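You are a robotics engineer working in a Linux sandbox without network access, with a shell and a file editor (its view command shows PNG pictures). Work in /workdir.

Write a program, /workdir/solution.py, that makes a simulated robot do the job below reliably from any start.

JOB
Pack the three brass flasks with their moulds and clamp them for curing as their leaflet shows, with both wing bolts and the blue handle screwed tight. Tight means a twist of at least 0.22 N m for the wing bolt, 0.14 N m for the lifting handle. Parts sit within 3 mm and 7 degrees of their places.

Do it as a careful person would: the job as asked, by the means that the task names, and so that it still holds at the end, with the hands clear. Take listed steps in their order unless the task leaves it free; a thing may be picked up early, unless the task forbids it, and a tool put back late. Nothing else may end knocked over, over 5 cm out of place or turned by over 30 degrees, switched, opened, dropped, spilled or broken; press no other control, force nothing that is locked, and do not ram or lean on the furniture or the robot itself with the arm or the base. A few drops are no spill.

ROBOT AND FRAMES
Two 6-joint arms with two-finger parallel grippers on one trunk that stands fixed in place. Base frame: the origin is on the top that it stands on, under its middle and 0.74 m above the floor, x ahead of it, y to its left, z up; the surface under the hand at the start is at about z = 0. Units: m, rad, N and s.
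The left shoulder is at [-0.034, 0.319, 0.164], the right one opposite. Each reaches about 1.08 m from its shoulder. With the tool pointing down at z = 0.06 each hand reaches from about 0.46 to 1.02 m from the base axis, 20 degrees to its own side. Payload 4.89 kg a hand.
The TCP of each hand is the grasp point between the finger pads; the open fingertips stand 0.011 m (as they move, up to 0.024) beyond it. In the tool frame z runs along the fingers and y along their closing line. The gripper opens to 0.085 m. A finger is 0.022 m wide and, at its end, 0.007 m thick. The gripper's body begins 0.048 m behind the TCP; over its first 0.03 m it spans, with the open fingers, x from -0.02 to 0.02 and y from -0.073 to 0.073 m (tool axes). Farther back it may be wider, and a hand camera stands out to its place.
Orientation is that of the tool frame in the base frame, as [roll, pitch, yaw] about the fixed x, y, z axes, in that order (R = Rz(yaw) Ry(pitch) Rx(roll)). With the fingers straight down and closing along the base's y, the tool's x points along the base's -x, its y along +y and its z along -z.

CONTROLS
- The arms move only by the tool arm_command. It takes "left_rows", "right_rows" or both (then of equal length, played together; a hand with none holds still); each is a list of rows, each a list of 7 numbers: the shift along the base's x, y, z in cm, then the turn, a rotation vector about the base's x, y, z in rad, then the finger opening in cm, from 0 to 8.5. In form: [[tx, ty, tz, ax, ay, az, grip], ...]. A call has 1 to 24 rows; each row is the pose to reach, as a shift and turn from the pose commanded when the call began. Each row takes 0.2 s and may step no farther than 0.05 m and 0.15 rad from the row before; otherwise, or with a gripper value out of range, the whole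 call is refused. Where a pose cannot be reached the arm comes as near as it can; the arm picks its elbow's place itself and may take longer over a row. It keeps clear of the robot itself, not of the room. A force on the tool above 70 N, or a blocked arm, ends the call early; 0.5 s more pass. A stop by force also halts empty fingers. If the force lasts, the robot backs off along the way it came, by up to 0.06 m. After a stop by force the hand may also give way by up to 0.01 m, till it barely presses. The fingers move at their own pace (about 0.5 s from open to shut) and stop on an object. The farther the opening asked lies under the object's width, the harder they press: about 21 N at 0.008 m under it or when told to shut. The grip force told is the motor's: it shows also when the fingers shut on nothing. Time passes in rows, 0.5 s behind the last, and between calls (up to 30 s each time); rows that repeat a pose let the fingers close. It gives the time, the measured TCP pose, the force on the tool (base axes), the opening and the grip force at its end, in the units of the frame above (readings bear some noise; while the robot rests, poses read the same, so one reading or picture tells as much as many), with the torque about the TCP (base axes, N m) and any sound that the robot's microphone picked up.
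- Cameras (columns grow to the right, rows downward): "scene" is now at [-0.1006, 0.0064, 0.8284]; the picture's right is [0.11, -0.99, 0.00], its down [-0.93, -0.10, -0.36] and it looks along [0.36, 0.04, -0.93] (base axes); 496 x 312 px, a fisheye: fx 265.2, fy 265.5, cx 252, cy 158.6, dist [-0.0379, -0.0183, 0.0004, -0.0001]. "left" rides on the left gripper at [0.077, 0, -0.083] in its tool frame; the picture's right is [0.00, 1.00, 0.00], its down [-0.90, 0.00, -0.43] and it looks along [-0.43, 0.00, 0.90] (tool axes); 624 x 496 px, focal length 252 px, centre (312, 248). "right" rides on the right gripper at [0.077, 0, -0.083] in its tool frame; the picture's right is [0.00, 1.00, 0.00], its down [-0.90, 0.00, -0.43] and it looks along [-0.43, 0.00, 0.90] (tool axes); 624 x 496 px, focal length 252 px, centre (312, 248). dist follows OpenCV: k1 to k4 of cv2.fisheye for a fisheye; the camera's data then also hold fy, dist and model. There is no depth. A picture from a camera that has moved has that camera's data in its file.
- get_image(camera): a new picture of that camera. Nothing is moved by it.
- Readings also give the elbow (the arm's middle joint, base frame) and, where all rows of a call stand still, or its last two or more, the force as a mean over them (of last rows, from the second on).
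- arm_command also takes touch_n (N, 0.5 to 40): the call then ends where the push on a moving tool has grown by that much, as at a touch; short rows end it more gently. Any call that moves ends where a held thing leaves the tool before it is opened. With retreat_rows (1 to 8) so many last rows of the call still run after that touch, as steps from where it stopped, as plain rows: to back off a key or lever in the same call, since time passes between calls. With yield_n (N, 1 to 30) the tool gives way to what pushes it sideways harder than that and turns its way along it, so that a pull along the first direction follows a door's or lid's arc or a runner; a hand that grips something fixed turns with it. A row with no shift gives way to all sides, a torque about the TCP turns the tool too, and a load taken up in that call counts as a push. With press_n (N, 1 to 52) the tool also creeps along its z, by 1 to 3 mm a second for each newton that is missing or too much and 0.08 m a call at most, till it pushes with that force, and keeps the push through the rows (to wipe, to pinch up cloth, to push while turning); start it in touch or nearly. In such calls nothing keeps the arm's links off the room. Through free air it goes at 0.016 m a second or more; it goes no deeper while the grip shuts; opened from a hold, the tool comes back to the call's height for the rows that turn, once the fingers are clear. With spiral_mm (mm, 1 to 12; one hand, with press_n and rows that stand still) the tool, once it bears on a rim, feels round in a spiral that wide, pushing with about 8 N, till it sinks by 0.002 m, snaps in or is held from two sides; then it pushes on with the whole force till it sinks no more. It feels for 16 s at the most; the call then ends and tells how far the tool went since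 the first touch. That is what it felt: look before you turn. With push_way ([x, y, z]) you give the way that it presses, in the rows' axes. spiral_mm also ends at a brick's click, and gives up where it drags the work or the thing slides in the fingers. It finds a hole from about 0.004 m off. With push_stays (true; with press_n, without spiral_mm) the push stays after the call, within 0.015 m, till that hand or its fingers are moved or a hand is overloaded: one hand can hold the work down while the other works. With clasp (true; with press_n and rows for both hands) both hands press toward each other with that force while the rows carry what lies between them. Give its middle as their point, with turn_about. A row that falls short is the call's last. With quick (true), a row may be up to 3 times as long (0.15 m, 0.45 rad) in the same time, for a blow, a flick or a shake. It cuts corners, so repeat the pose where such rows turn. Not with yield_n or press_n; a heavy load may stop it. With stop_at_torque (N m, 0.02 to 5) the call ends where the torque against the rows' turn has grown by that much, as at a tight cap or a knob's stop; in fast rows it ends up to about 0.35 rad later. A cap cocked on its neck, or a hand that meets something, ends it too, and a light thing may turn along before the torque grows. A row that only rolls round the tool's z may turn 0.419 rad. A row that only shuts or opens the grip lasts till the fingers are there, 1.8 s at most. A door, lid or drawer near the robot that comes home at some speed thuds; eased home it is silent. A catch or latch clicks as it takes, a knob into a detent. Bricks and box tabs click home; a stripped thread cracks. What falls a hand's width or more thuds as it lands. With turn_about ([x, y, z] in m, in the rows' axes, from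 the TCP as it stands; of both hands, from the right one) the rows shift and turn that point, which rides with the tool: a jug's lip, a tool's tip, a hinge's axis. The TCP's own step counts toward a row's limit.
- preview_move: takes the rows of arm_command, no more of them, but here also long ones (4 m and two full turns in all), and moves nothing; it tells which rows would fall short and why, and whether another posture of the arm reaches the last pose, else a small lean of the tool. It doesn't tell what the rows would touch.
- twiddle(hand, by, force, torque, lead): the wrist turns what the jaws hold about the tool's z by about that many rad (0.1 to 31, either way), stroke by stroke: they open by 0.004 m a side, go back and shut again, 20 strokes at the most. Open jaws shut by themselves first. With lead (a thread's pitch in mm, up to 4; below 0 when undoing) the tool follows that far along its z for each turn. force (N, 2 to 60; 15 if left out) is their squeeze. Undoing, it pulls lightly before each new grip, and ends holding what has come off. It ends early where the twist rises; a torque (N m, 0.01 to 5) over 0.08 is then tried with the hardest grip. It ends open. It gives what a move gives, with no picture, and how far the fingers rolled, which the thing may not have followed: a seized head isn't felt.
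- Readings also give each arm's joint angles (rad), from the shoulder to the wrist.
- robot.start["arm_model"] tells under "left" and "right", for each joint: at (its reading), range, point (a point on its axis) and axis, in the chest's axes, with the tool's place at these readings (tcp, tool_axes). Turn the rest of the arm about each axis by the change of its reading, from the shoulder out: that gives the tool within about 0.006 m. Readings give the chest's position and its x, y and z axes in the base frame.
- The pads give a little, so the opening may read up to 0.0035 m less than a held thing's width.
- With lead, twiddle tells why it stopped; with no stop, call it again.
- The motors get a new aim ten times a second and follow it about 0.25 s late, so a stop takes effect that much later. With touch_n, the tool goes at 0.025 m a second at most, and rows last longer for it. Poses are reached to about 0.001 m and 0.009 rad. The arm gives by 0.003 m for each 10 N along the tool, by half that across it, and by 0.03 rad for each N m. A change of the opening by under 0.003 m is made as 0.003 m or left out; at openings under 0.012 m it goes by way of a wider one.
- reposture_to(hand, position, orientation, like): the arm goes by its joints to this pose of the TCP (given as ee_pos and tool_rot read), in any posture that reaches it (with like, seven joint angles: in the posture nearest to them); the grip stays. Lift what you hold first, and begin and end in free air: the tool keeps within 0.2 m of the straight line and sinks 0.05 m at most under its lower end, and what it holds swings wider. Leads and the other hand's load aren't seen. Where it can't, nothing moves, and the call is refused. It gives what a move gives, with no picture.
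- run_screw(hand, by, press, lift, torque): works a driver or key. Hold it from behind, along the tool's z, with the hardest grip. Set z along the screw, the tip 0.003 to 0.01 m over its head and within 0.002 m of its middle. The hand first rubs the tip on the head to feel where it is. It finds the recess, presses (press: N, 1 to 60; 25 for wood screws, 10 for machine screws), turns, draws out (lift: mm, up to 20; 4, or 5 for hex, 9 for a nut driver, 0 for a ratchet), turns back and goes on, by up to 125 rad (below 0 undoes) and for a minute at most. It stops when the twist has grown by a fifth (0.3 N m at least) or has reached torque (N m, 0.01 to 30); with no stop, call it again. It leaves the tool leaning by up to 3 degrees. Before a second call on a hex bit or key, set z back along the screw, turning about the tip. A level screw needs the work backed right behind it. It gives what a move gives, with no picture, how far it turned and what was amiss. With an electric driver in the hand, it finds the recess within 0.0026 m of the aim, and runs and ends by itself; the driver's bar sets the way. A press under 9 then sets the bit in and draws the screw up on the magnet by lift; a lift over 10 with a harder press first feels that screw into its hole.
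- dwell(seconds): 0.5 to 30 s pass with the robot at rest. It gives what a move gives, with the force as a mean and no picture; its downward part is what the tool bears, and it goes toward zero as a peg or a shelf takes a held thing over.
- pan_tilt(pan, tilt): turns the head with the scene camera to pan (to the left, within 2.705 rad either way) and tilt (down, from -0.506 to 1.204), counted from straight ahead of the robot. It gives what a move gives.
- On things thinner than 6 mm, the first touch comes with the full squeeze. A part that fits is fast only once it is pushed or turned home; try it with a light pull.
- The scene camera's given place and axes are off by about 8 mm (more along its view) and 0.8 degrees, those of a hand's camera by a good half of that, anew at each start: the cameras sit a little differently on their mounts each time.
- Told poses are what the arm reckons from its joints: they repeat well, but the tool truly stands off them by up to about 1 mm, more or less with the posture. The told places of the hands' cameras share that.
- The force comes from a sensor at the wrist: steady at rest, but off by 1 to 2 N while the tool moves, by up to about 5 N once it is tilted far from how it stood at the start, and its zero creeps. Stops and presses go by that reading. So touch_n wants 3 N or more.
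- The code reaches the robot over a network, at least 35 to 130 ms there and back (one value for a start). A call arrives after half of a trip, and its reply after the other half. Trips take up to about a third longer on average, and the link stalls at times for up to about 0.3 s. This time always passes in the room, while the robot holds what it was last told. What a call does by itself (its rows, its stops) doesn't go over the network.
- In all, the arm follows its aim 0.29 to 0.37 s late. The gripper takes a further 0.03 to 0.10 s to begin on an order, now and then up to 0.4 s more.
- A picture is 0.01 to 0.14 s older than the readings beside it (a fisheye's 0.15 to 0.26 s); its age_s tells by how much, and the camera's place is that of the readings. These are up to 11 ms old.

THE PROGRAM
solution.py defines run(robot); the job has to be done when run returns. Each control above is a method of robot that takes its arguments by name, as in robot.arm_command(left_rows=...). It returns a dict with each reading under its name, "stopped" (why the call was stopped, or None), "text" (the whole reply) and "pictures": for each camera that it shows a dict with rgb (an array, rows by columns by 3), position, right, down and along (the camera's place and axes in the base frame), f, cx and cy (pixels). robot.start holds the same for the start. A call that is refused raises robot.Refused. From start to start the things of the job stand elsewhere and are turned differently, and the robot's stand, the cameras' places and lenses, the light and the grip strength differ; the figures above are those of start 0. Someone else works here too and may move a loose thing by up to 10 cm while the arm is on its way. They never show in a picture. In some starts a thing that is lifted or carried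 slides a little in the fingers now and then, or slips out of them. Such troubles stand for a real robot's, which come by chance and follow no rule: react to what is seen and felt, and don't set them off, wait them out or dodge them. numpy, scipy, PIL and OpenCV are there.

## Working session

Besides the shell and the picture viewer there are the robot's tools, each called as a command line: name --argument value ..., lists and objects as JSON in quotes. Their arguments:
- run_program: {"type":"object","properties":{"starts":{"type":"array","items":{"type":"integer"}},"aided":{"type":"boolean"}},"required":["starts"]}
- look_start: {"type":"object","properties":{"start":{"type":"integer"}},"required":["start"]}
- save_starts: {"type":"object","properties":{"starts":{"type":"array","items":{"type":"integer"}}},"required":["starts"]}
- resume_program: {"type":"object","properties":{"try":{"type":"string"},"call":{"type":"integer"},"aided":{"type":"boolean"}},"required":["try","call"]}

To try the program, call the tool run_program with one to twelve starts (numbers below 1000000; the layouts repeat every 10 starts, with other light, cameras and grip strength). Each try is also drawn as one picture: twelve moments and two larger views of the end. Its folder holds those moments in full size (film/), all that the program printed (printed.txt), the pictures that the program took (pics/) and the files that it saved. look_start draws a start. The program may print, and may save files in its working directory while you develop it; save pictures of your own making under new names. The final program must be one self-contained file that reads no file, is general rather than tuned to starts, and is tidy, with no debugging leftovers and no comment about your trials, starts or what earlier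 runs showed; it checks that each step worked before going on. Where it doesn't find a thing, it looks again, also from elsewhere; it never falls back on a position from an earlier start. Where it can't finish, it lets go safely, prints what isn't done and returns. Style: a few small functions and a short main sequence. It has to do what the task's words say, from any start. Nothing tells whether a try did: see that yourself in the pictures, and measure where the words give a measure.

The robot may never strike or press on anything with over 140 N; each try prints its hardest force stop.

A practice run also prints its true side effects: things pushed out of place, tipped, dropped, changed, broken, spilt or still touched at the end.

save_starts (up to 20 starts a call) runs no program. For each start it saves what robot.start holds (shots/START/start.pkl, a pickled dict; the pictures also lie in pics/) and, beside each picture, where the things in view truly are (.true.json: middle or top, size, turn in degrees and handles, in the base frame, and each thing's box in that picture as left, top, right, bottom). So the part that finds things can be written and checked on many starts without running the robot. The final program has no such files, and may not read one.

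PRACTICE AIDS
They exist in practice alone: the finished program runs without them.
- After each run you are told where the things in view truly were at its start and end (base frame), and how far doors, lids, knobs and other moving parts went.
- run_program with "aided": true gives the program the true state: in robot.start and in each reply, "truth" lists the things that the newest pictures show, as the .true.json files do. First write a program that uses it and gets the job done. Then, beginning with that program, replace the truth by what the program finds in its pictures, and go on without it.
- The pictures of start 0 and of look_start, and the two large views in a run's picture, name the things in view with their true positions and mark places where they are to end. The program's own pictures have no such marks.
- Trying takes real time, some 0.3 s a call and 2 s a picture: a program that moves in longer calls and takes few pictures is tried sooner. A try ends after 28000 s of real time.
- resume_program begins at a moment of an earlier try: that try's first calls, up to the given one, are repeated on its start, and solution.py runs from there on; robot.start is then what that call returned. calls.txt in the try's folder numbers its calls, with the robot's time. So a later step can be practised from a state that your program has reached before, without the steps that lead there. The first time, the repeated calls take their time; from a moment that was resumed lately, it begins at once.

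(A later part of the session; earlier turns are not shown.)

```bash
cd /workdir/dev; sed -n 290,395p p6_job.py; cat ed.py; cat t68.py t60.py; cat x2.py; cat resume.sh build.sh par.sh
```

```text
    play = np.array([0.7 * MM] * 3 + [1.0 * DEG] * 3) * (carrier.kind not in (BASE, PLATE))
    return moved(pose, np.clip(0.6 * drift(pose, base.pose), -play, play))


def sits(thing, seat):
    miss = norm(thing.points.mean(0) - Thing(thing.kind, seat).points.mean(0))
    skew = 0.0 if thing.kind.is_round or thing.kind is BOLT else np.sin(heading(thing.pose) - heading(seat))
    return miss < (0.006 if thing.kind is BOLT else 0.003) and max(norm(thing.pose[:2, 2]), abs(skew)) < np.sin(4 * DEG)


def insert(bench, kind, seat):
    """Takes a part and lowers it into its seat, a little aside if it catches; gives it as it is seen to lie."""
    plan = take_one(bench, kind, seat())
    arm, spin = plan.arm, plan.end_spin
    for aside in [(0, 0), (0, 0), *circle(0.0012, count=4)]:
        view = hover(bench, arm, seat() @ spin)
        if kind is BOLT:
            sight_bolt(bench, arm, view)
        else:
            (sight_spring if kind is SPRING else sight_load)(view, arm.load)
        refit_stack([view], bench, Thing(kind, view.tool @ arm.load.pose))
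        above = arm.aim
        if set_down(bench, arm, seat() @ spin @ shift(*aside)):
            thing, views = release(bench, arm, seat() @ spin), [arm.look()]
            refit_stack(views, bench, thing)
            refit(views, [thing], bench.things, 0.4)
            return thing
        arm.line(shift(z=above[2, 3] - arm.aim[2, 3]) @ arm.aim)
    raise Failed(f"the {kind.name} does not go into its place")


def install(bench, kind, carrier, z, x=0):
    """Sees to it that a part of a kind sits on its carrier, z mm up and x mm along."""
    seat = functools.partial(seat_for, carrier, z, x, bench.packed[0])
    for part in bench.packed:
        if part.kind is kind and norm(part.place - seat()[:3, 3]) < 0.02:
            return part
    bench.expected = Thing(kind, seat())
    thing = next((thing for thing in bench.loose(kind) if sits(thing, seat())), None) or insert(bench, kind, seat)
    if not sits(thing, seat()):
        raise Failed(f"the {kind.name} lies askew")
    bench.packed.append(thing)
    return thing


def make_room(bench, plate):
    """Moves the plate away in good time if the stack would come to stand in the way of taking it."""
    if plate.place[2] < 0.005 and hardship(bench, plate) > 5:
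        for spot in free_spots(bench, PLATE, plate.place):
            if hardship(bench, Thing(PLATE, spot)) < 4 and (plan := best_plan(bench, plate, spot)):
                arm, spot = plan.arm, spot @ plan.end_spin
                take(bench, plate, plan)
                sight_load(hover(bench, arm, spot), arm.load)
                set_down(bench, arm, spot)
                plate = release(bench, arm, spot)
                return refit([arm.look()], [plate], bench.things, 0.5)


# ---------------------------------------------------------------- screwing

# The half turns that a screw runs freely, and how fast the twist may rise after them (N m a rad).
FREE_RUN, STIFFNESS = {HANDLE: 7, BOLT: 10}, 0.58
# The push (N) on the handle that keeps the loose stack from turning along, in the free run and after it.
LIGHT_PUSH, FIRM_PUSH = 10, 28
# The torques aimed at (N m): what is asked for, the thread's friction and a margin.
SNUG, TIGHT = 0.14, {HANDLE: 0.22, BOLT: 0.32}
# How far the hand follows the sideways drag of a screw that it turns off centre (m a N).
CENTRING = 0.00012


def half_turn_start(space, thing):
    """The tool's first pose of the half turn over a screw that has the most room; or None."""
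    options, hand = [(np.inf, None)], hand_spheres(thing.kind.width + PLAY)
    for spin in SPINS:
        start = shift(*thing.place) @ spin @ grip_on(thing.kind)
        poses = [start @ turn("z", angle) for angle in np.linspace(-0.2, np.pi + 0.2, 9)]
        pinch = space.pinch_at([shift(z=RISE) @ start, *poses], hand)
        if pinch < np.inf:
            options.append((pinch + abs(inverse(space.side, start)[5] + np.pi / 2), start))
    return min(options, key=lambda option: option[0])[1]


def find_screw(view, thing):
    """Corrects the pose of a screw's head, however it is turned, from a view from just above."""
    head = BOLT_HEAD if thing.kind is BOLT else thing.kind
    upright = shift(*apply(thing.pose, thing.kind.tip * UP)[:2], thing.place[2])
    seen, score = best_fit([view], head, [upright @ turn("z", yaw) for yaw in np.arange(0, np.pi, 15 * DEG)], UPRIGHT, [])
    if score < 0.35:
        raise Failed(f"the {thing.kind.name} is not where it should be")
    thing.pose = seen.pose


def reach_screw(bench, thing):
    """Straddles a screw with the arm that has room to turn it; gives the arm and the turn that is left."""
    for arm in bench.arms:
        start = half_turn_start(Space(bench, arm, REST[bench.other(arm).side]), thing)
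        if start is not None:
            rest(bench, bench.other(arm))
            arm.opening = thing.kind.width + PLAY
            travel(bench, arm, shift(z=RISE) @ start)
            find_screw(arm.look(), thing)
            lead = 0.0 if thing.kind.is_round else (heading(start) - heading(thing.pose)) % np.pi
            arm.roll(lead)
            straddle(arm, thing.kind, shift(*thing.place[:2] - start[:2, 3]) @ start @ turn("z", lead))
            return arm, np.pi - lead
    raise NoWay(f"there is no room to turn the {thing.kind.name}")
def sub(f,a,b,n=1):
    s=open(f).read(); assert s.count(a)>=1,(f,a); open(f,'w').write(s.replace(a,b) if n==0 else s.replace(a,b,n))
def between(f,a,b,new):
    s=open(f).read(); i=s.index(a); j=s.index(b,i) if b else len(s); open(f,'w').write(s[:i]+new+s[j:])
P1,P2,P3,P4,P5,P6='p1_geometry.py p2_shapes.py p3_vision.py p4_motion.py p5_survey.py p6_job.py'.split()
from t60 import *
import lib
def mid(t): return t.points.mean(0)
def tl(t): return np.arccos(np.clip(t.pose[2,2],-1,1))/DEG
if __name__=='__main__':
  last=None; ims=[]; res={}
  for run,L,c in cases('032_start3[%s]'%sys.argv[1]):
    if run!=last: extra=[]; last=run; first=[view_of(dict(L[k],mount=L[c['far'][0]]['mount'])) for k in sorted(L)[:6]]
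    kind=KINDS[c['kind']]; far=[view_of(L[k]) for k in c['far']]; near=[view_of(L[k]) for k in c['near']]; sc=scene_of(L[c['far'][0]])+extra; t0=time.time()
    for t in sc:
        if t not in extra: fit(far,[t],LEANING if t.kind is BOLT else UPRIGHT,sc)
    p=np.array(c['truth']['centre']) if c['truth'] else c['at'][:3,3]
    G=guesses(far,silhouette(kind),[],sc,first); t1=time.time(); D=[]
    for g in G:
        if all(norm(g.middle-x.middle)>.025 for x in D): D.append(g)
    b=D[0]; V=near if c['truth'] else sorted(near+far,key=lambda v:-len(visible_edges(v,b,sc))/norm(v.pose[:3,3]-mid(b)))[:4]
    t,s=examine(V,kind,b,sc); o=Thing(kind,t.nudged(turn('x',np.pi)))
    print(run[9:],c['kind'],c['truth'] and c['truth']['tilt'],'far %.0fs'%(t1-t0),' | '.join('%.2f-%.2f d%.0f t%.0f'%(rating(far,g,sc),support(first,g),norm((g.middle-p)[:2])*1000,tl(g)) for g in D[:3]),' near %.0fs %.2f d%.0f t%.0f doubt %.2f/%.2f'%(time.time()-t1,s,norm((apply(t.pose,np.array([0,0,.013 if kind in MOULDS else kind.points[:,2].max()/2]))-p))*1000,tl(t),doubt(V,t),doubt(V,o)),flush=True)
    extra.append(t); res[run,c['near'][0]]=(kind.name,t.pose,[(x.kind.name,x.pose) for x in sc])
    v=max(near+far,key=lambda v:len(visible_edges(v,t,sc))/norm(v.pose[:3,3]-mid(t))**.3); im=crop(draw(v,[t],sc,2),v,mid(t),2,200,200).copy(); cv2.putText(im,run[9:]+' '+c['kind'],(3,14),0,.45,(255,255,255),1); ims.append(im)
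    pickle.dump((ims,res),open('../tmp/f%s.pkl'%sys.argv[1],'wb'))
from t49 import *
def scene_of(l): return [Thing(KINDS[n],p) for n,p in l['things'] if n in KINDS]
def cases(pat='032*'):
    for run in sorted(glob.glob('../runs/'+pat)):
        run=os.path.basename(run); L=looks(run)
        for c in pickle.load(open(f'../runs/{run}/cases.pkl','rb')): yield run,L,c
if __name__=='__main__':
    ims=[]
    for run,L,c in cases():
        if c['kind'] not in sys.argv[1].split(','): continue
        l=L[c['near'][0]]; v=view_of(l); im=picture(l)['rgb']; p=c['truth']['centre'] if c['truth'] else np.r_[c['at'][:2,3],.02]
        w=int(sys.argv[2]); k=1 if w>200 else 2
        im=crop(cv2.resize(im,None,fx=k,fy=k,interpolation=cv2.INTER_CUBIC),v,p,k,w,w).copy(); cv2.putText(im,run[9:]+' '+str(l['call'])+' '+c['kind'],(3,14),0,.45,(255,255,255),1); ims.append(im)
    save(ims,cols=4)
_KEY = {"lower half": "lower", "upper half": "upper", "pressure plate": "plate", "wing bolt": "bolt"}
def _drop(b, thing, rng, wild):
    goal = b.packed[0].pose @ shift(z=.06)
    plan = best_plan(b, thing, goal)
    if not plan: raise NoWay("no plan")
    take(b, thing, plan); arm = plan.arm
    for _ in range(200):
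        way = np.r_[(goal[:2, 3] - arm.aim[:2, 3]) * rng.uniform(0, .45) + rng.normal(0, .015, 2), rng.uniform(.0, .05), rng.normal(0, wild, 2), rng.normal(0, .3)]
        if Space(b, arm).pinch_at([moved(arm.aim, way * s) for s in (.25, .5, .75, 1)], arm.hand) < np.inf and Space(b, arm).has_exit(moved(arm.aim, way), hand_spheres(WIDE)): break
    else: way = np.zeros(6)
    arm.line(moved(arm.aim, way)); at = (arm.aim @ arm.load.pose)
    arm.opening = min(arm.opening + .02, WIDE); arm.open(); arm.line(shift(z=.03) @ arm.aim); arm.opening = WIDE
    return at
def persist(b):
    rng = np.random.default_rng(int(abs(b.left.mount[0]) * 1e7)); cases = []
    m = rng.permutation(3)
    for kind in (MOULDS[m[0]], LID, LOWER, SPRING, MOULDS[m[1]], UPPER, HANDLE, BOLT, PLATE, LID, BOLT):
        try:
            things = b.loose(kind); thing = things[rng.integers(len(things))]
            at = _drop(b, thing, rng, .15 if kind in (BOLT, SPRING, HANDLE) else .5)
            key = _KEY.get(kind.name, kind.name.split()[-1]); first = len(_LOOKS)
            views_from(b, b.left, vantages(np.r_[at[:2, 3], .01], .3), 1)
            def new():
                T = [t for l in _LOOKS[first:] for t in l["truth"] if key in t["name"] and "base" not in t["name"] and "rack" not in t["name"]]
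                T = [t for t in T if all(norm(np.array(t["centre"][:2]) - o.place[:2]) > .008 for o in b.things if o.kind.name.split()[-1] == kind.name.split()[-1])]
                return min(T, key=lambda t: norm(t["centre"][:2] - at[:2, 3])) if T else None
            t = new()
            if t and t["tilt"] < 4 and kind not in IN_RACK:
                _log("DROP", kind.name, "upright", t); b.things.append(Thing(kind, shift(*t["centre"][:2]) @ turn("z", t["yaw"] * DEG))); continue
            far = len(_LOOKS); views_from(b, b.left, OVERVIEW); t = new()
            p = np.array(t["centre"]) if t else np.r_[at[:2, 3], .01]
            near = len(_LOOKS); views_from(b, b.left, vantages(p + rng.normal(0, .004, 3), .2, ASLANT), 4); t = new()
            _log("DROP", kind.name, t, "from", at[:3, 3] * 1000)
            cases.append(dict(kind=kind.name, truth=t, far=[l["call"] for l in _LOOKS[far:near]], near=[l["call"] for l in _LOOKS[near:]], at=at)); _pk.dump(cases, open("cases.pkl", "wb"))
            if t:
                ghost = copy.copy(LOWER if kind not in (SPRING, HANDLE) else SPRING); ghost.name = "ghost " + kind.name
                b.things.append(Thing(ghost, shift(*t["centre"][:2], max(0, t["foot_top_z"][1] - .03)) @ turn("z", t["yaw"] * DEG)))
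        except Failed as e:
            _log("skip", kind.name, e); let_go(b)
# resume.sh RUN STATE_NO CALL [extra.py]
cd /workdir/dev; python3 -c "
import base64;print('_resume(%r,$3)'%base64.b64encode(open('../runs/$1/state%04d.pkl'%$2,'rb').read()))" > _res.py; bash build.sh hooks.py _res.py $4
cd /workdir/dev; cat p1_geometry.py p2_shapes.py p3_vision.py p4_motion.py p5_survey.py p6_job.py $* > ../solution.py; python3 -m py_compile ../solution.py && wc -l ../solution.py; rm -rf ../__pycache__
export OMP_NUM_THREADS=1 OPENBLAS_NUM_THREADS=1; cd /workdir/dev; (timeout 560 python3 $1 ${2:-0 1 2 3 4} > ../tmp/o1.txt 2>&1 & timeout 560 python3 $1 ${3:-5 6 7 8 9} > ../tmp/o2.txt 2>&1; wait); cat ../tmp/o1.txt ../tmp/o2.txt
```

```bash
cd /workdir/dev; cat t9.py rl.py t11.py; ls ../runs | tail -30
```

```text
import os; os.environ['PARTS']='p1_geometry p2_shapes p3_vision p4_motion p5_survey p6_job'
from lib import *
class Fake:
    def __init__(s,start):
        s.start=dict(pickle.load(open(f'../shots/{start}/start.pkl','rb'))); s.start.pop('pictures',None); s.r=dict(s.start); s.t=0; s.cmd={}
        for side in('left','right'):
            P=shift(*s.r[side+'_ee_pos']); P[:3,:3]=Rotation.from_euler('xyz',s.r[side+'_tool_rot']).as_matrix(); s.cmd[side]=P
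    def arm_command(s,**kw):
        for side in('left','right'):
            if side+'_rows' in kw:
                rows=np.array(kw[side+'_rows']); assert len(rows)<=24; P=[s.cmd[side]]+[moved(s.cmd[side],r[:6]/[100,100,100,1,1,1]) for r in rows]
                for a,b in zip(P,P[1:]): d=offset(a,b); assert norm(d[:3])<.05 and (norm(d[3:])<.15 or norm(d[3:5])<1e-3),d
                P=s.cmd[side]=P[-1]; q=inverse(side,P); assert q is not None
                s.r.update({side+'_ee_pos':P[:3,3],side+'_tool_rot':Rotation.from_matrix(P[:3,:3]).as_euler('xyz'),side+'_joint angles':np.insert(q,2,0),side+'_grip_width':rows[-1,6]/100+(.008 if s.bench and getattr(s.bench,side).gripping else 0),'stopped':None}); s.t+=.2*len(rows)+.6
        return dict(s.r)
    bench=None
    def get_image(s,camera): return {'pictures':{camera:s.pics.pop(0) if s.pics else s.blank}}
if __name__=='__main__':
  W={}
  for s in map(int,sys.argv[1:]):
    L=pickle.load(open(f'../runs/006_start{s}/log.pkl','rb')); R=Fake(s); R.pics=[r['pictures']['left'] for t,r in L if t in('survey','calib')]; R.blank=R.pics[-1]; b=Bench(R); t0=time.time()
    cal=calibrate
    def calibrate(bench,arm,views=()):
        if arm.side=='left': cal(bench,arm,views); print(' left t %.0f'%R.t,end='')
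        else: rest(bench,bench.left); print(' right views',len(views_from(bench,arm,vantages(bench.packed[0].place),9)),end='')
    survey(b); calibrate=cal
    T=true_things(s); KEY={'base':'base','lower half':'lower','upper half':'upper','lid':'lid','pressure plate':'plate'}
    err=[min(norm(np.array(t['centre'][:2])-th.place[:2]) for t in T if KEY[th.kind.name] in t['name'])*1000 for th in b.things if th.kind.name in KEY]
    print('\n',s,len(b.things),'mount',(b.left.mount*1000).round(1),'err %.1f/%.1f'%(np.mean(err),max(err)),'wall,board,others',[round(float(np.abs(r[:20,3]).min()),3) for r in b.room[1:]],b.room[2][3].round(3),'t %.0f cpu %.0f'%(R.t,time.time()-t0))
    pickle.dump(([(t.kind.name,t.pose) for t in b.things],b.room),open(f'../tmp/world{s}.pkl','wb'))
from t11 import *
import glob
from PIL import Image
def looks(run):
    L=pickle.load(open(f'../runs/{run}/looks.pkl','rb')); F=sorted(f for f in glob.glob(f'../runs/{run}/pics/*.png') if not os.path.basename(f).startswith('000') and 'scene' not in f)
    F.sort(key=lambda f:int(os.path.basename(f).split('_')[0])); assert len(F)==len(L),(len(F),len(L))
    for l,f in zip(L,F): l['file']=f
    return {l['call']:l for l in L}
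def picture(l):
    p=json.load(open(l['file'][:-3]+'json')); p['rgb']=np.array(Image.open(l['file']).convert('RGB')); return p
def view_of(l):
    v=View(picture(l),l['mount'].copy(),l['opening']); return v
def scene_of(l): return [Thing(KINDS[n],p) for n,p in l['things']]
def held_of(l): return Thing(KINDS[l['load'][0]],l['tool']@l['load'][1])
def d6(a,b): d=offset(a,b); return np.r_[d[:3]*1000,d[3:]/DEG].round(1)
def crop(im,v,p,k,w=150,h=150):
    u=(v.pixels(np.array(p))*k).astype(int); x=np.clip(u[0]-w*k//2,0,im.shape[1]-w*k); y=np.clip(u[1]-h*k//2,0,im.shape[0]-h*k); return im[y:y+h*k,x:x+w*k]
def save(ims,name='../tmp/v.png',cols=3):
    ims=list(ims); ims+=[ims[0]*0]*(-len(ims)%cols); Image.fromarray(np.vstack([np.hstack(ims[i:i+cols]) for i in range(0,len(ims),cols)])).save(name)
from t10 import *
import lib
KINDS={k.name:k for k in [*KIT,BOLT,RACK]}
def load(s,R):
    b=R.bench=Bench(R); T,b.room=pickle.load(open(f'../tmp/world{s}.pkl','rb')); b.things=[Thing(KINDS[n],p) for n,p in T]; b.packed=b.loose(BASE); return b
class V: pass
def look(arm): v=V(); v.tool=arm.aim; return v
def sb(bench,arm,own):
    bolt = arm.aim @ arm.load.pose
    angles = [(heading(arm.aim) / DEG + way * yaw, tilt) for yaw in (90, 120, 60, 140, 40) for way in (1, -1) for tilt in (40, 25)]
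    v=views_from(bench, bench.other(arm), vantages(bolt[:3, 3], 0.3, angles), 1)[0]; rest(bench,bench.other(arm))
    out.append('side%+.0f'%(((heading(v.tool)-heading(arm.aim))/DEG+180)%360-180))
def stub():
    sd=lib.set_down; lib.set_down=lambda *a:sd(*a) or True
    Arm.look=look; lib.visible_edges=lambda *a:[]; Arm.feel_for_hole=lambda a:None; lib.sight_load=lib.sight_spring=lambda v,l:None; lib.find_screw=lambda v,t:None; lib.sight_bolt=sb; lib.fit=lambda *a,**k:None; lib.support=lambda *a,**k:1
    def sv(b): room=b.room; b.room=Bench(b.left.robot).room; travel(b,b.left,OVERVIEW[0]); b.right.sweep(b.right.joints,READY); rest(b,b.right); b.room=room; rest(b,b.left); out.append('rv%d'%len(views_from(b,b.right,vantages(b.packed[0].place),9)))
    lib.survey=sv; su=lib.views_of_stack; lib.views_of_stack=lambda b,n:(lambda v:out.append("sv"+",".join("%.0f"%(heading(x.tool)/DEG%360) for x in v)) or v)(su(b,n)); lib.recover=lambda b:None
    n=[0]; do=lib.draw_out
    def draw_out(b,arm,path):
        t=min(b.things,key=lambda t:norm(t.place[:2]-path[4][:2,3])); w=(path[5]-path[4])[:3,3]; do(b,arm,path); t.pose=shift(*w*(1-.012/norm(w)))@t.pose; out.append('DRAW%s%s yaw%.0f tilt%.0f'%(arm.side[0],w.round(3),heading(path[0])/DEG,np.arccos(-path[0][2,2])/DEG))
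    lib.draw_out=draw_out
    def st(arm,kind,angle,torque,free):
        arm.roll(angle,0); n[0]+=1; return n[0]%2==0
    lib.stroke=st
    tk=lib.take
    def take(b,t,p):
        sp=Space(b,p.arm,REST[b.other(p.arm).side]); tl=np.arcsin(-p.grip[0,2]); d=(p.grip-grip_on(t.kind,tl))[:3,3]*1000; pin=sp.pinch_at(approach(t.pose@p.spin@p.grip,p.aside),hand_spheres(p.opening))
        out.append(t.kind.name[:3]+('R' if p.arm.side=='right' else '')+('%+.0f'%(tl/DEG) if abs(tl)>.01 else '')+('x%.0f'%d[0] if abs(d[0])>1 else '')+('s' if p.aside else '')+('^' if d[2]>1 else '')+('n' if p.opening<t.kind.width+.008 else '')+('(%.0f)'%pin if pin>2.5 else ''))
        return tk(b,t,p)
    lib.take=take; tg=lib.reach_screw
    def gs(b,t): a,x=tg(b,t); out.append('turn:'+a.side[0]); return a,x
    lib.reach_screw=gs
out=[]
if __name__=='__main__':
  stub()
  for s in map(int,sys.argv[1:]):
    R=Fake(s); b=load(s,R); out.clear(); t0=time.time()
    try: lib.survey(b); persist(b); res='ok'
    except Failed as e: res='FAIL '+str(e)
    print(s,res,'t %.0f cpu %.0f'%(R.t,time.time()-t0),' '.join(out),flush=True)
028_start16
028_start17
028_start18
028_start19
028_start20
028_start5
028_start8
029_start5
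030_start5
031_start14
031_start18
031_start19
031_start21
031_start22
031_start23
031_start24
031_start25
031_start26
031_start27
031_start28
031_start29
032_start30
032_start31
032_start32
032_start33
032_start34
032_start35
032_start37
032_start38
032_start39
```

```bash
cd /workdir/runs; ls 031_start14; cat 031_start14/printed.txt | tail -20; grep -h "Looking again" */printed.txt | sort | uniq -c | sort -rn | head -50; cat ../tmp/o1.txt ../tmp/o2.txt | cut -c1-150
```

```text
calls.txt
film
film.png
log.txt
looks.pkl
pics
printed.txt
solution.py
state0043.pkl
state0061.pkl
state0067.pkl
state0087.pkl
state0093.pkl
state0113.pkl
state0126.pkl
state0141.pkl
state0154.pkl
state0167.pkl
state0181.pkl
state0194.pkl
state0210.pkl
state0225.pkl
state0239.pkl
state0253.pkl
state0266.pkl
state0281.pkl
state0295.pkl
state0315.pkl
state0358.pkl
state0391.pkl
state0405.pkl
state0420.pkl
state0491.pkl
state0514.pkl
state0538.pkl
state0545.pkl
state0610.pkl
state0677.pkl
state0744.pkl
state0808.pkl
state0873.pkl
state0939.pkl
Looking again: the yellow mould is not between the fingers.
Looking again: the yellow mould is not between the fingers.
Looking again: the pressure plate is not where it should be.
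Looking again: the spring does not go into its place.
Looking again: the wing bolt is not between the fingers.
Looking again: the wing bolt is not to be found.
Looking again: the wing bolt is not to be found.
Looking again: the wing bolt is not to be found.
Looking again: the wing bolt is not to be found.
Looking again: the wing bolt is not to be found.
Looking again: the wing bolt is not to be found.
Looking again: the wing bolt is not to be found.
Stopped: too many mishaps in one step. Not in place: wing bolt. In place but not tight: wing bolt.
     21 Looking again: the spring is not where it should be.
     20 Looking again: the wing bolt is not to be found.
     17 Looking again: the left arm fell short.
     15 Looking again: the left arm finds no free way.
     14 Looking again: the pink mould does not go into its place.
     13 Looking again: the lid has shifted in the fingers.
     13 Looking again: the blue mould is not where it should be.
     12 Looking again: the base is not where it should be.
     10 Looking again: the wing bolt is not where it should be.
      9 Looking again: there is no room to take the spring.
      9 Looking again: the pressure plate is not where it should be.
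      7 Looking again: the lid had to be slid out of a cramped place.
      5 Looking again: the lower half is not where it should be.
      4 Looking again: the wing bolt is not between the fingers.
      4 Looking again: the upper half is not between the fingers.
      4 Looking again: the spring is not to be found.
      4 Looking again: the lid is not between the fingers.
      3 Looking again: the yellow mould is not between the fingers.
      3 Looking again: the upper half had to be slid out of a cramped place.
      3 Looking again: the lower half is not between the fingers.
      3 Looking again: the blue mould is not between the fingers.
      3 Looking again: the blue mould does not go into its place.
      2 Looking again: the wing bolt does not go into its place.
      2 Looking again: the upper half is not where it should be.
      2 Looking again: the spring is not between the fingers.
      2 Looking again: the spring does not go into its place.
      2 Looking again: the right arm fell short.
      2 Looking again: the pressure plate lies askew.
      2 Looking again: the pink mould is not between the fingers.
      2 Looking again: the fingers met something beside the spring.
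      1 Looking again: there is no room to take the blue mould.
      1 Looking again: the wing bolt lies askew.
      1 Looking again: the pressure plate does not go into its place.
      1 Looking again: the lower half does not go into its place.
35 blue mould 80 far 8s 0.66-0.17 d3 t70 | 0.20-0.08 d19 t89 | 0.08-0.04 d615 t92  near 4s 0.58 d1 t79 doubt -0.85/0.29
35 lid 165 far 10s 0.62-0.04 d2 t14 | 0.20-0.04 d29 t86 | 0.18-0.09 d56 t92  near 4s 0.67 d1 t166 doubt 0.00/0.00
35 spring 90 far 6s 0.42-0.00 d2 t6 | 0.21-0.13 d54 t5 | 0.25-0.18 d79 t6  near 2s 0.70 d2 t91 doubt 0.00/0.00
35 pink mould 90 far 8s 0.46-0.02 d4 t79 | 0.16-0.02 d28 t80 | 0.16-0.02 d12 t89  near 4s 0.59 d1 t97 doubt -0.20/0.25
35 handle None far 6s 0.49-0.03 d70 t14 | 0.44-0.14 d390 t80 | 0.21-0.03 d57 t91  near 3s 0.63 d88 t179 doubt 0.00/0.00
35 wing bolt None far 17s 0.46-0.05 d52 t94 | 0.20-0.06 d80 t3 | 0.17-0.04 d124 t92  near 9s 0.62 d96 t86 doubt 0.00/0.00
37 spring 90 far 6s 0.37-0.00 d3 t28 | 0.30-0.02 d22 t20 | 0.23-0.17 d350 t96  near 3s 0.66 d3 t90 doubt 0.00/0.00
37 blue mould 90 far 7s 0.62-0.05 d5 t93 | 0.32-0.05 d13 t97 | 0.20-0.05 d30 t90  near 3s 0.58 d1 t90 doubt -0.88/-0.76
37 upper half 17 far 10s 0.68-0.02 d2 t14 | 0.41-0.23 d358 t87 | 0.11-0.04 d92 t95  near 4s 0.77 d1 t18 doubt 0.00/1.00
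37 handle None far 5s 0.54-0.02 d156 t68 | 0.44-0.04 d475 t90 | 0.14-0.06 d471 t20  near 3s 0.65 d175 t73 doubt 0.00/0.00
37 wing bolt None far 17s 0.55-0.03 d135 t86 | 0.52-0.02 d134 t85 | 0.39-0.26 d516 t83  near 10s 0.60 d167 t96 doubt 0.00/0.00
38 handle None far 6s 0.54-0.03 d2 t13 | 0.15-0.02 d429 t8 | 0.09-0.01 d442 t7  near 3s 0.65 d72 t1 doubt 0.00/0.00
38 wing bolt None far 17s 0.39-0.04 d52 t94 | 0.36-0.06 d121 t85 | 0.28-0.05 d566 t91  near 10s 0.57 d105 t86 doubt 0.00/0.00
38 lid 23 far 10s 0.64-0.01 d0 t9 | 0.60-0.01 d258 t4 | 0.29-0.01 d245 t96  near 4s 0.77 d1 t23 doubt 0.00/0.00
38 wing bolt None far 17s 0.59-0.03 d75 t109 | 0.53-0.04 d100 t109 | 0.42-0.07 d173 t87  near 10s 0.60 d92 t71 doubt 0.00/0.00
39 spring 90 far 6s 0.60-0.00 d3 t23 | 0.09-0.01 d186 t4 | 0.29-0.26 d413 t78  near 3s 0.77 d0 t93 doubt 0.00/0.00
39 handle None far 6s 0.70-0.04 d52 t90 | 0.19-0.16 d553 t23 | 0.25-0.22 d740 t8  near 3s 0.71 d104 t90 doubt 0.00/0.00
39 wing bolt None far 17s 0.51-0.02 d133 t88 | 0.28-0.03 d111 t12 | 0.15-0.06 d174 t4  near 10s 0.70 d165 t86 doubt 0.00/0.00
```

```bash
cd /workdir/runs; for r in 02[5-9]_* 03[01]_*; do grep -H -A1 "take .*FAILED.*not where" $r/log.txt 2>/dev/null| grep FAILED | cut -c1-140; done; cat ../dev/t10.py; cat ../dev/lib.py
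```

```text
026_start10/log.txt:  78  171.4 take  upper half  FAILED the upper half is not where it should be
026_start10/log.txt-  78  171.4 install  upper half lower half 19 FAILED the upper half is not where it should be
026_start12/log.txt: 288  502.4 take  spring  FAILED the spring is not where it should be
026_start12/log.txt- 288  502.4 install  spring pressure plate 14 60 FAILED the spring is not where it should be
026_start12/log.txt: 327  571.3 take  spring  FAILED the spring is not where it should be
026_start12/log.txt- 327  571.3 install  spring pressure plate 14 60 FAILED the spring is not where it should be
026_start12/log.txt: 345  602.8 take  spring  FAILED the spring is not where it should be
026_start12/log.txt- 345  602.8 install  spring pressure plate 14 60 FAILED the spring is not where it should be
026_start14/log.txt: 288  496.4 take  spring  FAILED the spring is not where it should be
026_start14/log.txt- 288  496.4 install  spring pressure plate 14 60 FAILED the spring is not where it should be
026_start14/log.txt: 315  546.4 take  spring  FAILED the spring is not where it should be
026_start14/log.txt- 315  546.4 install  spring pressure plate 14 60 FAILED the spring is not where it should be
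026_start14/log.txt: 343  597.7 take  spring  FAILED the spring is not where it should be
026_start14/log.txt- 343  597.7 install  spring pressure plate 14 60 FAILED the spring is not where it should be
026_start14/log.txt: 361  627.4 take  spring  FAILED the spring is not where it should be
026_start14/log.txt- 361  627.4 install  spring pressure plate 14 60 FAILED the spring is not where it should be
026_start14/log.txt: 379  657.0 take  spring  FAILED the spring is not where it should be
026_start14/log.txt- 379  657.0 install  spring pressure plate 14 60 FAILED the spring is not where it should be
026_start8/log.txt:  46  109.7 take  lower half  FAILED the lower half is not where it should be
026_start8/log.txt-  46  109.7 install  lower half base 11 FAILED the lower half is not where it should be
028_start16/log.txt:  48  122.1 take  lower half  FAILED the lower half is not where it should be
028_start16/log.txt-  48  122.1 insert  lower half  FAILED the lower half is not where it should be
031_start19/log.txt:  43  100.3 take  lower half  FAILED the lower half is not where it should be
031_start19/log.txt-  43  100.3 insert  lower half  FAILED the lower half is not where it should be
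031_start22/log.txt: 267  457.5 take  spring  FAILED the spring is not where it should be
031_start22/log.txt- 267  457.5 insert  spring  FAILED the spring is not where it should be
031_start22/log.txt: 289  493.1 take  spring  FAILED the spring is not where it should be
031_start22/log.txt- 289  493.1 insert  spring  FAILED the spring is not where it should be
031_start22/log.txt: 312  529.9 take  spring  FAILED the spring is not where it should be
031_start22/log.txt- 312  529.9 insert  spring  FAILED the spring is not where it should be
031_start22/log.txt: 343  585.6 take  spring  FAILED the spring is not where it should be
031_start22/log.txt- 343  585.6 insert  spring  FAILED the spring is not where it should be
031_start22/log.txt: 365  621.6 take  spring  FAILED the spring is not where it should be
031_start22/log.txt- 365  621.6 insert  spring  FAILED the spring is not where it should be
031_start22/log.txt: 387  657.2 take  spring  FAILED the spring is not where it should be
031_start22/log.txt- 387  657.2 insert  spring  FAILED the spring is not where it should be
031_start22/log.txt: 410  694.5 take  spring  FAILED the spring is not where it should be
031_start22/log.txt- 410  694.5 insert  spring  FAILED the spring is not where it should be
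031_start22/log.txt: 433  731.6 take  spring  FAILED the spring is not where it should be
031_start22/log.txt- 433  731.6 insert  spring  FAILED the spring is not where it should be
031_start24/log.txt: 108  218.7 take  lower half  FAILED the lower half is not where it should be
031_start24/log.txt- 108  218.7 insert  lower half  FAILED the lower half is not where it should be
031_start26/log.txt: 126  265.5 take  blue mould  FAILED the blue mould is not where it should be
031_start26/log.txt- 126  265.5 insert  blue mould  FAILED the blue mould is not where it should be
031_start29/log.txt: 140  256.7 take  blue mould  FAILED the blue mould is not where it should be
031_start29/log.txt- 140  256.7 insert  blue mould  FAILED the blue mould is not where it should be
031_start29/log.txt: 162  297.4 take  blue mould  FAILED the blue mould is not where it should be
031_start29/log.txt- 162  297.4 insert  blue mould  FAILED the blue mould is not where it should be
031_start29/log.txt: 186  341.0 take  blue mould  FAILED the blue mould is not where it should be
031_start29/log.txt- 186  341.0 insert  blue mould  FAILED the blue mould is not where it should be
031_start29/log.txt: 228  421.8 take  blue mould  FAILED the blue mould is not where it should be
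031_start29/log.txt- 228  421.8 insert  blue mould  FAILED the blue mould is not where it should be
031_start29/log.txt: 251  464.7 take  blue mould  FAILED the blue mould is not where it should be
031_start29/log.txt- 251  464.7 insert  blue mould  FAILED the blue mould is not where it should be
031_start29/log.txt: 273  506.1 take  blue mould  FAILED the blue mould is not where it should be
031_start29/log.txt- 273  506.1 insert  blue mould  FAILED the blue mould is not where it should be
from t9 import *
def why(sp,q,h):
    if q is None: print('unreachable'); return
    tool,links=forward(sp.side,q); hand=carried(tool,h); own=np.vstack([hand,links])
    H=np.maximum(sp.solids[...,:3]@own[:,:3].T+sp.solids[...,3:],0); g=np.hypot(H[:,:20].max(1),H[:,20:].max(1))/own[:,3]
    i,j=np.unravel_index(g.argmin(),g.shape); a=apart(own,sp.spheres)/own[:,3]; c=apart(hand,np.vstack([sp.pedestal,links[:20]]))/hand[:,3]
    k=a.argmin(); print('solid',i,'sphere',j,'of',len(hand),own[j],'%.2f'%g.min(),'| spheres %.2f'%a.min(),own[k],sp.spheres[(cdist(own[k:k+1,:3],sp.spheres[:,:3])-sp.spheres[:,3]).argmin()],'| self %.2f'%c.min())
if __name__=='__main__':
    b=Bench(Fake(0)); travel(b,b.left,OVERVIEW[0]); sp=Space(b,b.right); h=b.right.hand
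    for f in np.linspace(0,1,5): why(sp,READY*(1-f)+f*REST['right'],h)
import sys,pickle,json,time,os
sys.path.insert(0,'/workdir')
from dev.tools import gain,grid
for _f in os.environ.get('PARTS','p1_geometry p2_shapes p3_vision').split(): exec(compile(open(f'/workdir/dev/{_f}.py').read(),_f,'exec'))
np.set_printoptions(precision=4,suppress=True,linewidth=200)
def things_of(r): return r['truth']['things'] if isinstance(r['truth'],dict) else r['truth']
def true_things(s):
    seen={}
    for c in ['scene','right','left']:
        for t in json.load(open(f'/workdir/shots/{s}/pics/000_{c}.true.json'))['things']: seen[(t['name'],tuple(t['centre']))]=t
    for _,r in pickle.load(open(f'/workdir/runs/006_start{s}/log.pkl','rb')):
        for t in things_of(r): seen[(t['name'],tuple(t['centre']))]=t
    return list(seen.values())
def load_views(s,mount,tags=('survey',)):
    return [View(r['pictures']['left'],mount,.085) for t,r in pickle.load(open(f'/workdir/runs/006_start{s}/log.pkl','rb')) if t in tags]
def draw(view,things,scene=(),k=2):
    im=np.clip(np.exp(np.dstack([view.colours[...,0]+view.colours[...,1]/2.4+view.colours[...,2]/3.6,view.colours[...,0]-view.colours[...,2]/1.8,view.colours[...,0]-view.colours[...,1]/2.4+view.colours[...,2]/3.6]))*135-12,0,255).astype('u1')
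    im=cv2.resize(im,None,fx=k,fy=k,interpolation=cv2.INTER_CUBIC)
    for t in things:
        ix=visible_edges(view,t,scene)
        if len(ix):
            for u in view.pixels(apply(t.pose,t.kind.points[ix])): 
                x,y=int(round((u[0]+.5)*k-.5)),int(round((u[1]+.5)*k-.5)); im[y:y+2,x:x+2]=(255,0,255)
    return im
```

```bash
cd /workdir/runs; grep -h -B14 -A3 "insert  *spring.*FAILED the spring does not go" 031_*/log.txt | cut -c1-330 | head -70; echo; grep -h "set_down.*" 031_start2[3-8]/log.txt | awk '{print $5,$6,$7,$8,$9,$10,$11,$12,$13,$14,$15,$16,$17,$18}' | sed -n 13,20p
```

```text
 339  643.0    ! left  ['the left tool went since the first touch: [-0.0008, -0.0002, 0.0]'] [0.6, -1.9, 3.7]
 339  643.0 set_down left False miss [-1.1  0.  25.  -0.1  0.2  0.1] F [ 0.6 -1.9  3.7]
 342  645.3 sight_spring spring s 0.66/0.68 slid [-0.1 -0.   0.  -0.  -0. ] err [ 0.3  1.4 -1.5] yaw -41.5 tilt 0
 342  645.3 refit 0.3 pressure plate+0 s 0.61 moved [ 0.1 -0.   0.1] err [-0.1  0.8 -0.8] yaw 0.0 tilt 0
 345  665.4    ! left  ['the left tool went since the first touch: [-0.0012, 0.0001, 0.0]'] [1.5, -1.4, 5.2]
 345  665.4 set_down left False miss [-0.6  0.6 24.5 -0.1 -0.3 -0.1] F [ 1.5 -1.4  5.2]
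 348  667.7 sight_spring spring s 0.69/0.65 slid [-0.1  0.   0.  -0.  -0. ] err [-0.1  1.5 -1.5] yaw -41.6 tilt 0
 348  667.7 refit 0.3 pressure plate+0 s 0.59 moved [ 0.1 -0.2  0.1] err [-0.   0.6 -0.8] yaw 0.1 tilt 0
 351  688.0    ! left  ['the left tool went since the first touch: [-0.0008, -0.0002, -0.0001]'] [0.1, -1.7, 3.6]
 351  688.0 set_down left False miss [-1.4 -0.3 25.  -0.   0.3 -0.6] F [ 0.1 -1.7  3.6]
 354  690.3 sight_spring spring s 0.65/0.63 slid [-0.1 -0.   0.  -0.  -0. ] err [ 0.5  1.5 -2.1] yaw -41.1 tilt 0
 354  690.3 refit 0.3 pressure plate+0 s 0.57 moved [-0.2 -0.1  0. ] err [-0.2  1.5 -0.8] yaw 0.2 tilt 0
 357  710.4    ! left  ['the left tool went since the first touch: [-0.0014, 0.0002, 0.0]'] [0.8, -1.6, 3.4]
 357  710.4 set_down left False miss [-1.2  0.6 24.6 -0.1 -0.3  0.1] F [ 0.8 -1.6  3.4]
 358  711.3 insert  spring  FAILED the spring does not go into its place
 358  711.3 == recover
 362  721.3 put_back left 
 383  754.0 refit 0.3 pressure plate+0 s 0.65 moved [ 0.3 -0.5  0.3] err [-0.2  0.6 -0.8] yaw -0.2 tilt 0

True miss [ 0.4 -0.2 0.7 0.1 -0. 0.1] F [-0.4 0.5 -2.5] 
True miss [-0.1 -0.1 -0.7 -0.1 -0.1 0.2] F [-0.9 -0.1 0.9]  
True miss [-0.1 -0.2 -0.2 0.1 -0.1 0.1] F [-1.2 0. 0.9]  
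True miss [ 0.1 -0.2 -0.4 0.1 -0.3 -0.2] F [-0.7 0.2 1. ]
True miss [-0.1 -0.8 -0.1 -0.4 0.2 0.3] F [-0.9 0.2 1. ] 
True miss [ 0. 0.1 0. -0. 0. -0.1] F [-2.2 1. 0.6] 
True miss [ 0.8 -0.8 1.2 -0.2 -0.1 0.2] F [ 0.4 -0.2 -2.
True miss [-0.3 -0.4 0.1 -0.1 -0. -0.1] F [0.6 0.2 0.6]  
```

```bash
cd /workdir/runs; for r in 031_*; do echo $r; awk '/== spring/{f=1} /== handle/{f=0} f' $r/log.txt | grep -E "set_down|   !" | cut -c1-260 | head -12; done; grep -h -B7 -A2 "plate lies askew\|plate is not where" 031_*/log.txt | cut -c1-200 | head -60
```

```text
031_start14
 292  524.0    ! left  ['the left tool went since the first touch: [0.0005, -0.0004, -0.0001]'] [0.3, 3.4, 7.0]
 292  524.0 set_down left True miss [ 0.1 -0.  -0.5  0.1 -0.1 -1. ] F [0.3 3.4 7. ]
 327  598.1    ! left  ['the left tool went since the first touch: [-0.0012, 0.0001, -0.0001]'] [1.9, -1.5, 5.7]
 327  598.1 set_down left False miss [-0.8 -0.3 25.2 -0.3 -0.2 -0.9] F [ 1.9 -1.5  5.7]
 333  620.6    ! left  ['the left tool went since the first touch: [-0.001, 0.0, 0.0]'] [0.2, -1.8, 3.7]
 333  620.6 set_down left False miss [-1.4  0.2 24.9 -0.1 -0.  -0.4] F [ 0.2 -1.8  3.7]
 339  643.0    ! left  ['the left tool went since the first touch: [-0.0008, -0.0002, 0.0]'] [0.6, -1.9, 3.7]
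 339  643.0 set_down left False miss [-1.1  0.  25.  -0.1  0.2  0.1] F [ 0.6 -1.9  3.7]
 345  665.4    ! left  ['the left tool went since the first touch: [-0.0012, 0.0001, 0.0]'] [1.5, -1.4, 5.2]
 345  665.4 set_down left False miss [-0.6  0.6 24.5 -0.1 -0.3 -0.1] F [ 1.5 -1.4  5.2]
 351  688.0    ! left  ['the left tool went since the first touch: [-0.0008, -0.0002, -0.0001]'] [0.1, -1.7, 3.6]
 351  688.0 set_down left False miss [-1.4 -0.3 25.  -0.   0.3 -0.6] F [ 0.1 -1.7  3.6]
031_start18
 235  416.7 set_down left True miss [-0.1 -0.  -0.1  0.  -0.1 -0.2] F [-0.9  0.7  0.6]
 250  440.0 set_down left True miss [ 0.2  0.1 -0.6 -0.  -0.2  0.2] F [-0.4  1.2 -0.1]
031_start19
 257  442.8 set_down left True miss [ 0.1 -0.4 -0.4 -0.2  0.  -0.1] F [ 0.3 -0.9  1.5]
 271  462.6 set_down left True miss [-0.1 -0.6 -0.7 -0.2  0.3 -0.1] F [ 0.8 -1.4  0.6]
031_start21
 235  411.4 set_down left True miss [-0.2 -0.2 -0.7 -0.2 -0.3 -0.3] F [0.2 0.4 1.3]
 249  434.1 set_down left True miss [ 0.7 -0.4  0.6 -0.1  0.1  0.1] F [-0.1 -0.2  1.6]
031_start22
 229  380.8    ! left stopped in row 5 (left hand): the held thing left the tool; the commanded pose is now the measured one [] [0.4, -0.2, -1.3]
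 261  450.3    ! left  ['the left tool went since the first touch: [0.0005, -0.0003, -0.0012]'] [-1.7, 1.0, 6.0]
 261  450.3 set_down left True miss [ 0.8 -0.9 -1.3 -0.3  0.   0.7] F [-1.7  1.   6. ]
031_start23
 256  499.6 set_down left True miss [-0.1 -0.1 -0.7 -0.1 -0.1  0.2] F [-0.9 -0.1  0.9]
 271  526.2    ! left stopped in row 2 (left hand): it sank and bears again, or is held from two sides; the commanded pose is now the measured one ['the left tool went since the first touch: [-0.0005, -0.0001, -0.006]'] [-1.2, 0.0, 0.9]
 271  526.2 set_down left True miss [-0.1 -0.2 -0.2  0.1 -0.1  0.1] F [-1.2  0.   0.9]
031_start24
 355  741.8    ! left  ['the left tool went since the first touch: [0.0002, -0.0008, -0.0014]'] [1.1, 2.9, 5.5]
 355  741.8 set_down left True miss [ 0.3 -1.2 -4.5  0.2 -0.   1. ] F [1.1 2.9 5.5]
 369  779.2    ! left  ['the left tool went since the first touch: [0.0005, -0.0011, -0.0002]'] [1.0, 3.5, 7.1]
 369  779.2 set_down left False miss [ 0.6 -0.8  3.   0.2 -0.  -0.4] F [1.  3.5 7.1]
 374  785.7 set_down left True miss [-1.  -0.4  2.5  0.   0.1  0.2] F [-0.3 -0.2  0.7]
031_start25
 265  460.9 set_down left True miss [ 0.4 -0.2 -0.5 -0.2 -0.1 -0. ] F [-0.1  0.5  1.2]
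 308  534.2    ! left stopped in row 2 (left hand): it sank and bears again, or is held from two sides; the commanded pose is now the measured one ['the left tool went since the first touch: [0.0001, -0.0015, -0.006]'] [0.0, 1.4, 0.6]
 308  534.2 set_down left True miss [ 0.8 -1.4 -0.2 -0.1 -0.1  0.2] F [0.  1.4 0.6]
031_start26
 334  673.6 set_down left True miss [-0.1 -0.4 -0.3 -0.  -0.   0.1] F [-1.1  0.7  1.8]
 348  696.0    ! left stopped in row 2 (left hand): it sank and bears again, or is held from two sides; the commanded pose is now the measured one ['the left tool went since the first touch: [-0.0006, -0.0001, -0.0059]'] [-0.2, 1.0, 1.3]
 348  696.0 set_down left True miss [ 0.  -0.1 -1.2  0.2 -0.1  0.2] F [-0.2  1.   1.3]
031_start27
 260  485.2    ! left stopped in row 2 (left hand): it sank and bears again, or is held from two sides; the commanded pose is now the measured one ['the left tool went since the first touch: [-0.0005, -0.0007, -0.0059]'] [-0.4, -0.1, 0.7]
 260  485.2 set_down left True miss [-0.1  0.   0.1  0.  -0.2  0.3] F [-0.4 -0.1  0.7]
 275  509.2    ! left stopped in row 2 (left hand): it sank and bears again, or is held from two sides; the commanded pose is now the measured one ['the left tool went since the first touch: [0.0, -0.0003, -0.0059]'] [-0.3, -0.2, 0.3]
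 275  509.2 set_down left True miss [ 0.1 -0.2 -0.8  0.1  0.2 -0.2] F [-0.3 -0.2  0.3]
031_start28
 237  420.9    ! left  ['the left tool went since the first touch: [-0.0003, -0.0002, -0.0003]'] [1.5, 0.7, 4.7]
 237  420.9 set_down left True miss [-0.3 -0.2 -1.   0.1 -0.2 -1.1] F [1.5 0.7 4.7]
 253  447.3    ! left stopped in row 2 (left hand): it sank and bears again, or is held from two sides; the commanded pose is now the measured one ['the left tool went since the first touch: [-0.001, -0.0003, -0.0059]'] [-0.1, 0.5, 1.4]
 253  447.3 set_down left True miss [-0.4 -0.4 -1.1 -0.1 -0.2  0.4] F [-0.1  0.5  1.4]
031_start29
 281  490.1 == spring
 283  493.0 refit 0.5 spring+0 s 0.94 moved [-0.  -0.1  1.3] err [-0.3 -0.  -0.5] yaw 6.6 tilt 0
 287  499.5 take spring left cost 0.0 tilt -0 aside 0 w 0.0207 g 31.7
 289  502.5 sight_spring spring s 0.72/0.69 slid [ 0.2  0.2 -0.   0.   0. ] err [-0.1  0.3 -0.3] yaw 7.1 tilt 0
 289  502.5 refit 0.3 pressure plate+0 s 0.74 moved [-0.2 -0.2  0. ] err [-0.3 -0.2 -0.8] yaw -0.2 tilt 0
 292  524.0    ! left  ['the left tool went since the first touch: [0.0005, -0.0004, -0.0001]'] [0.3, 3.4, 7.0]
 292  524.0 set_down left True miss [ 0.1 -0.  -0.5  0.1 -0.1 -1. ] F [0.3 3.4 7. ]
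 295  527.0 refit    0.3 FAILED the pressure plate is not where it should be
 295  527.0 insert  spring  FAILED the pressure plate is not where it should be
 295  527.0 == recover
 315  557.1 refit 0.3 pressure plate+0 s 0.38 moved [ 2.3 -0.6 -1. ] err [-2.1 -0.  -0.8] yaw 3.4 tilt 0
```

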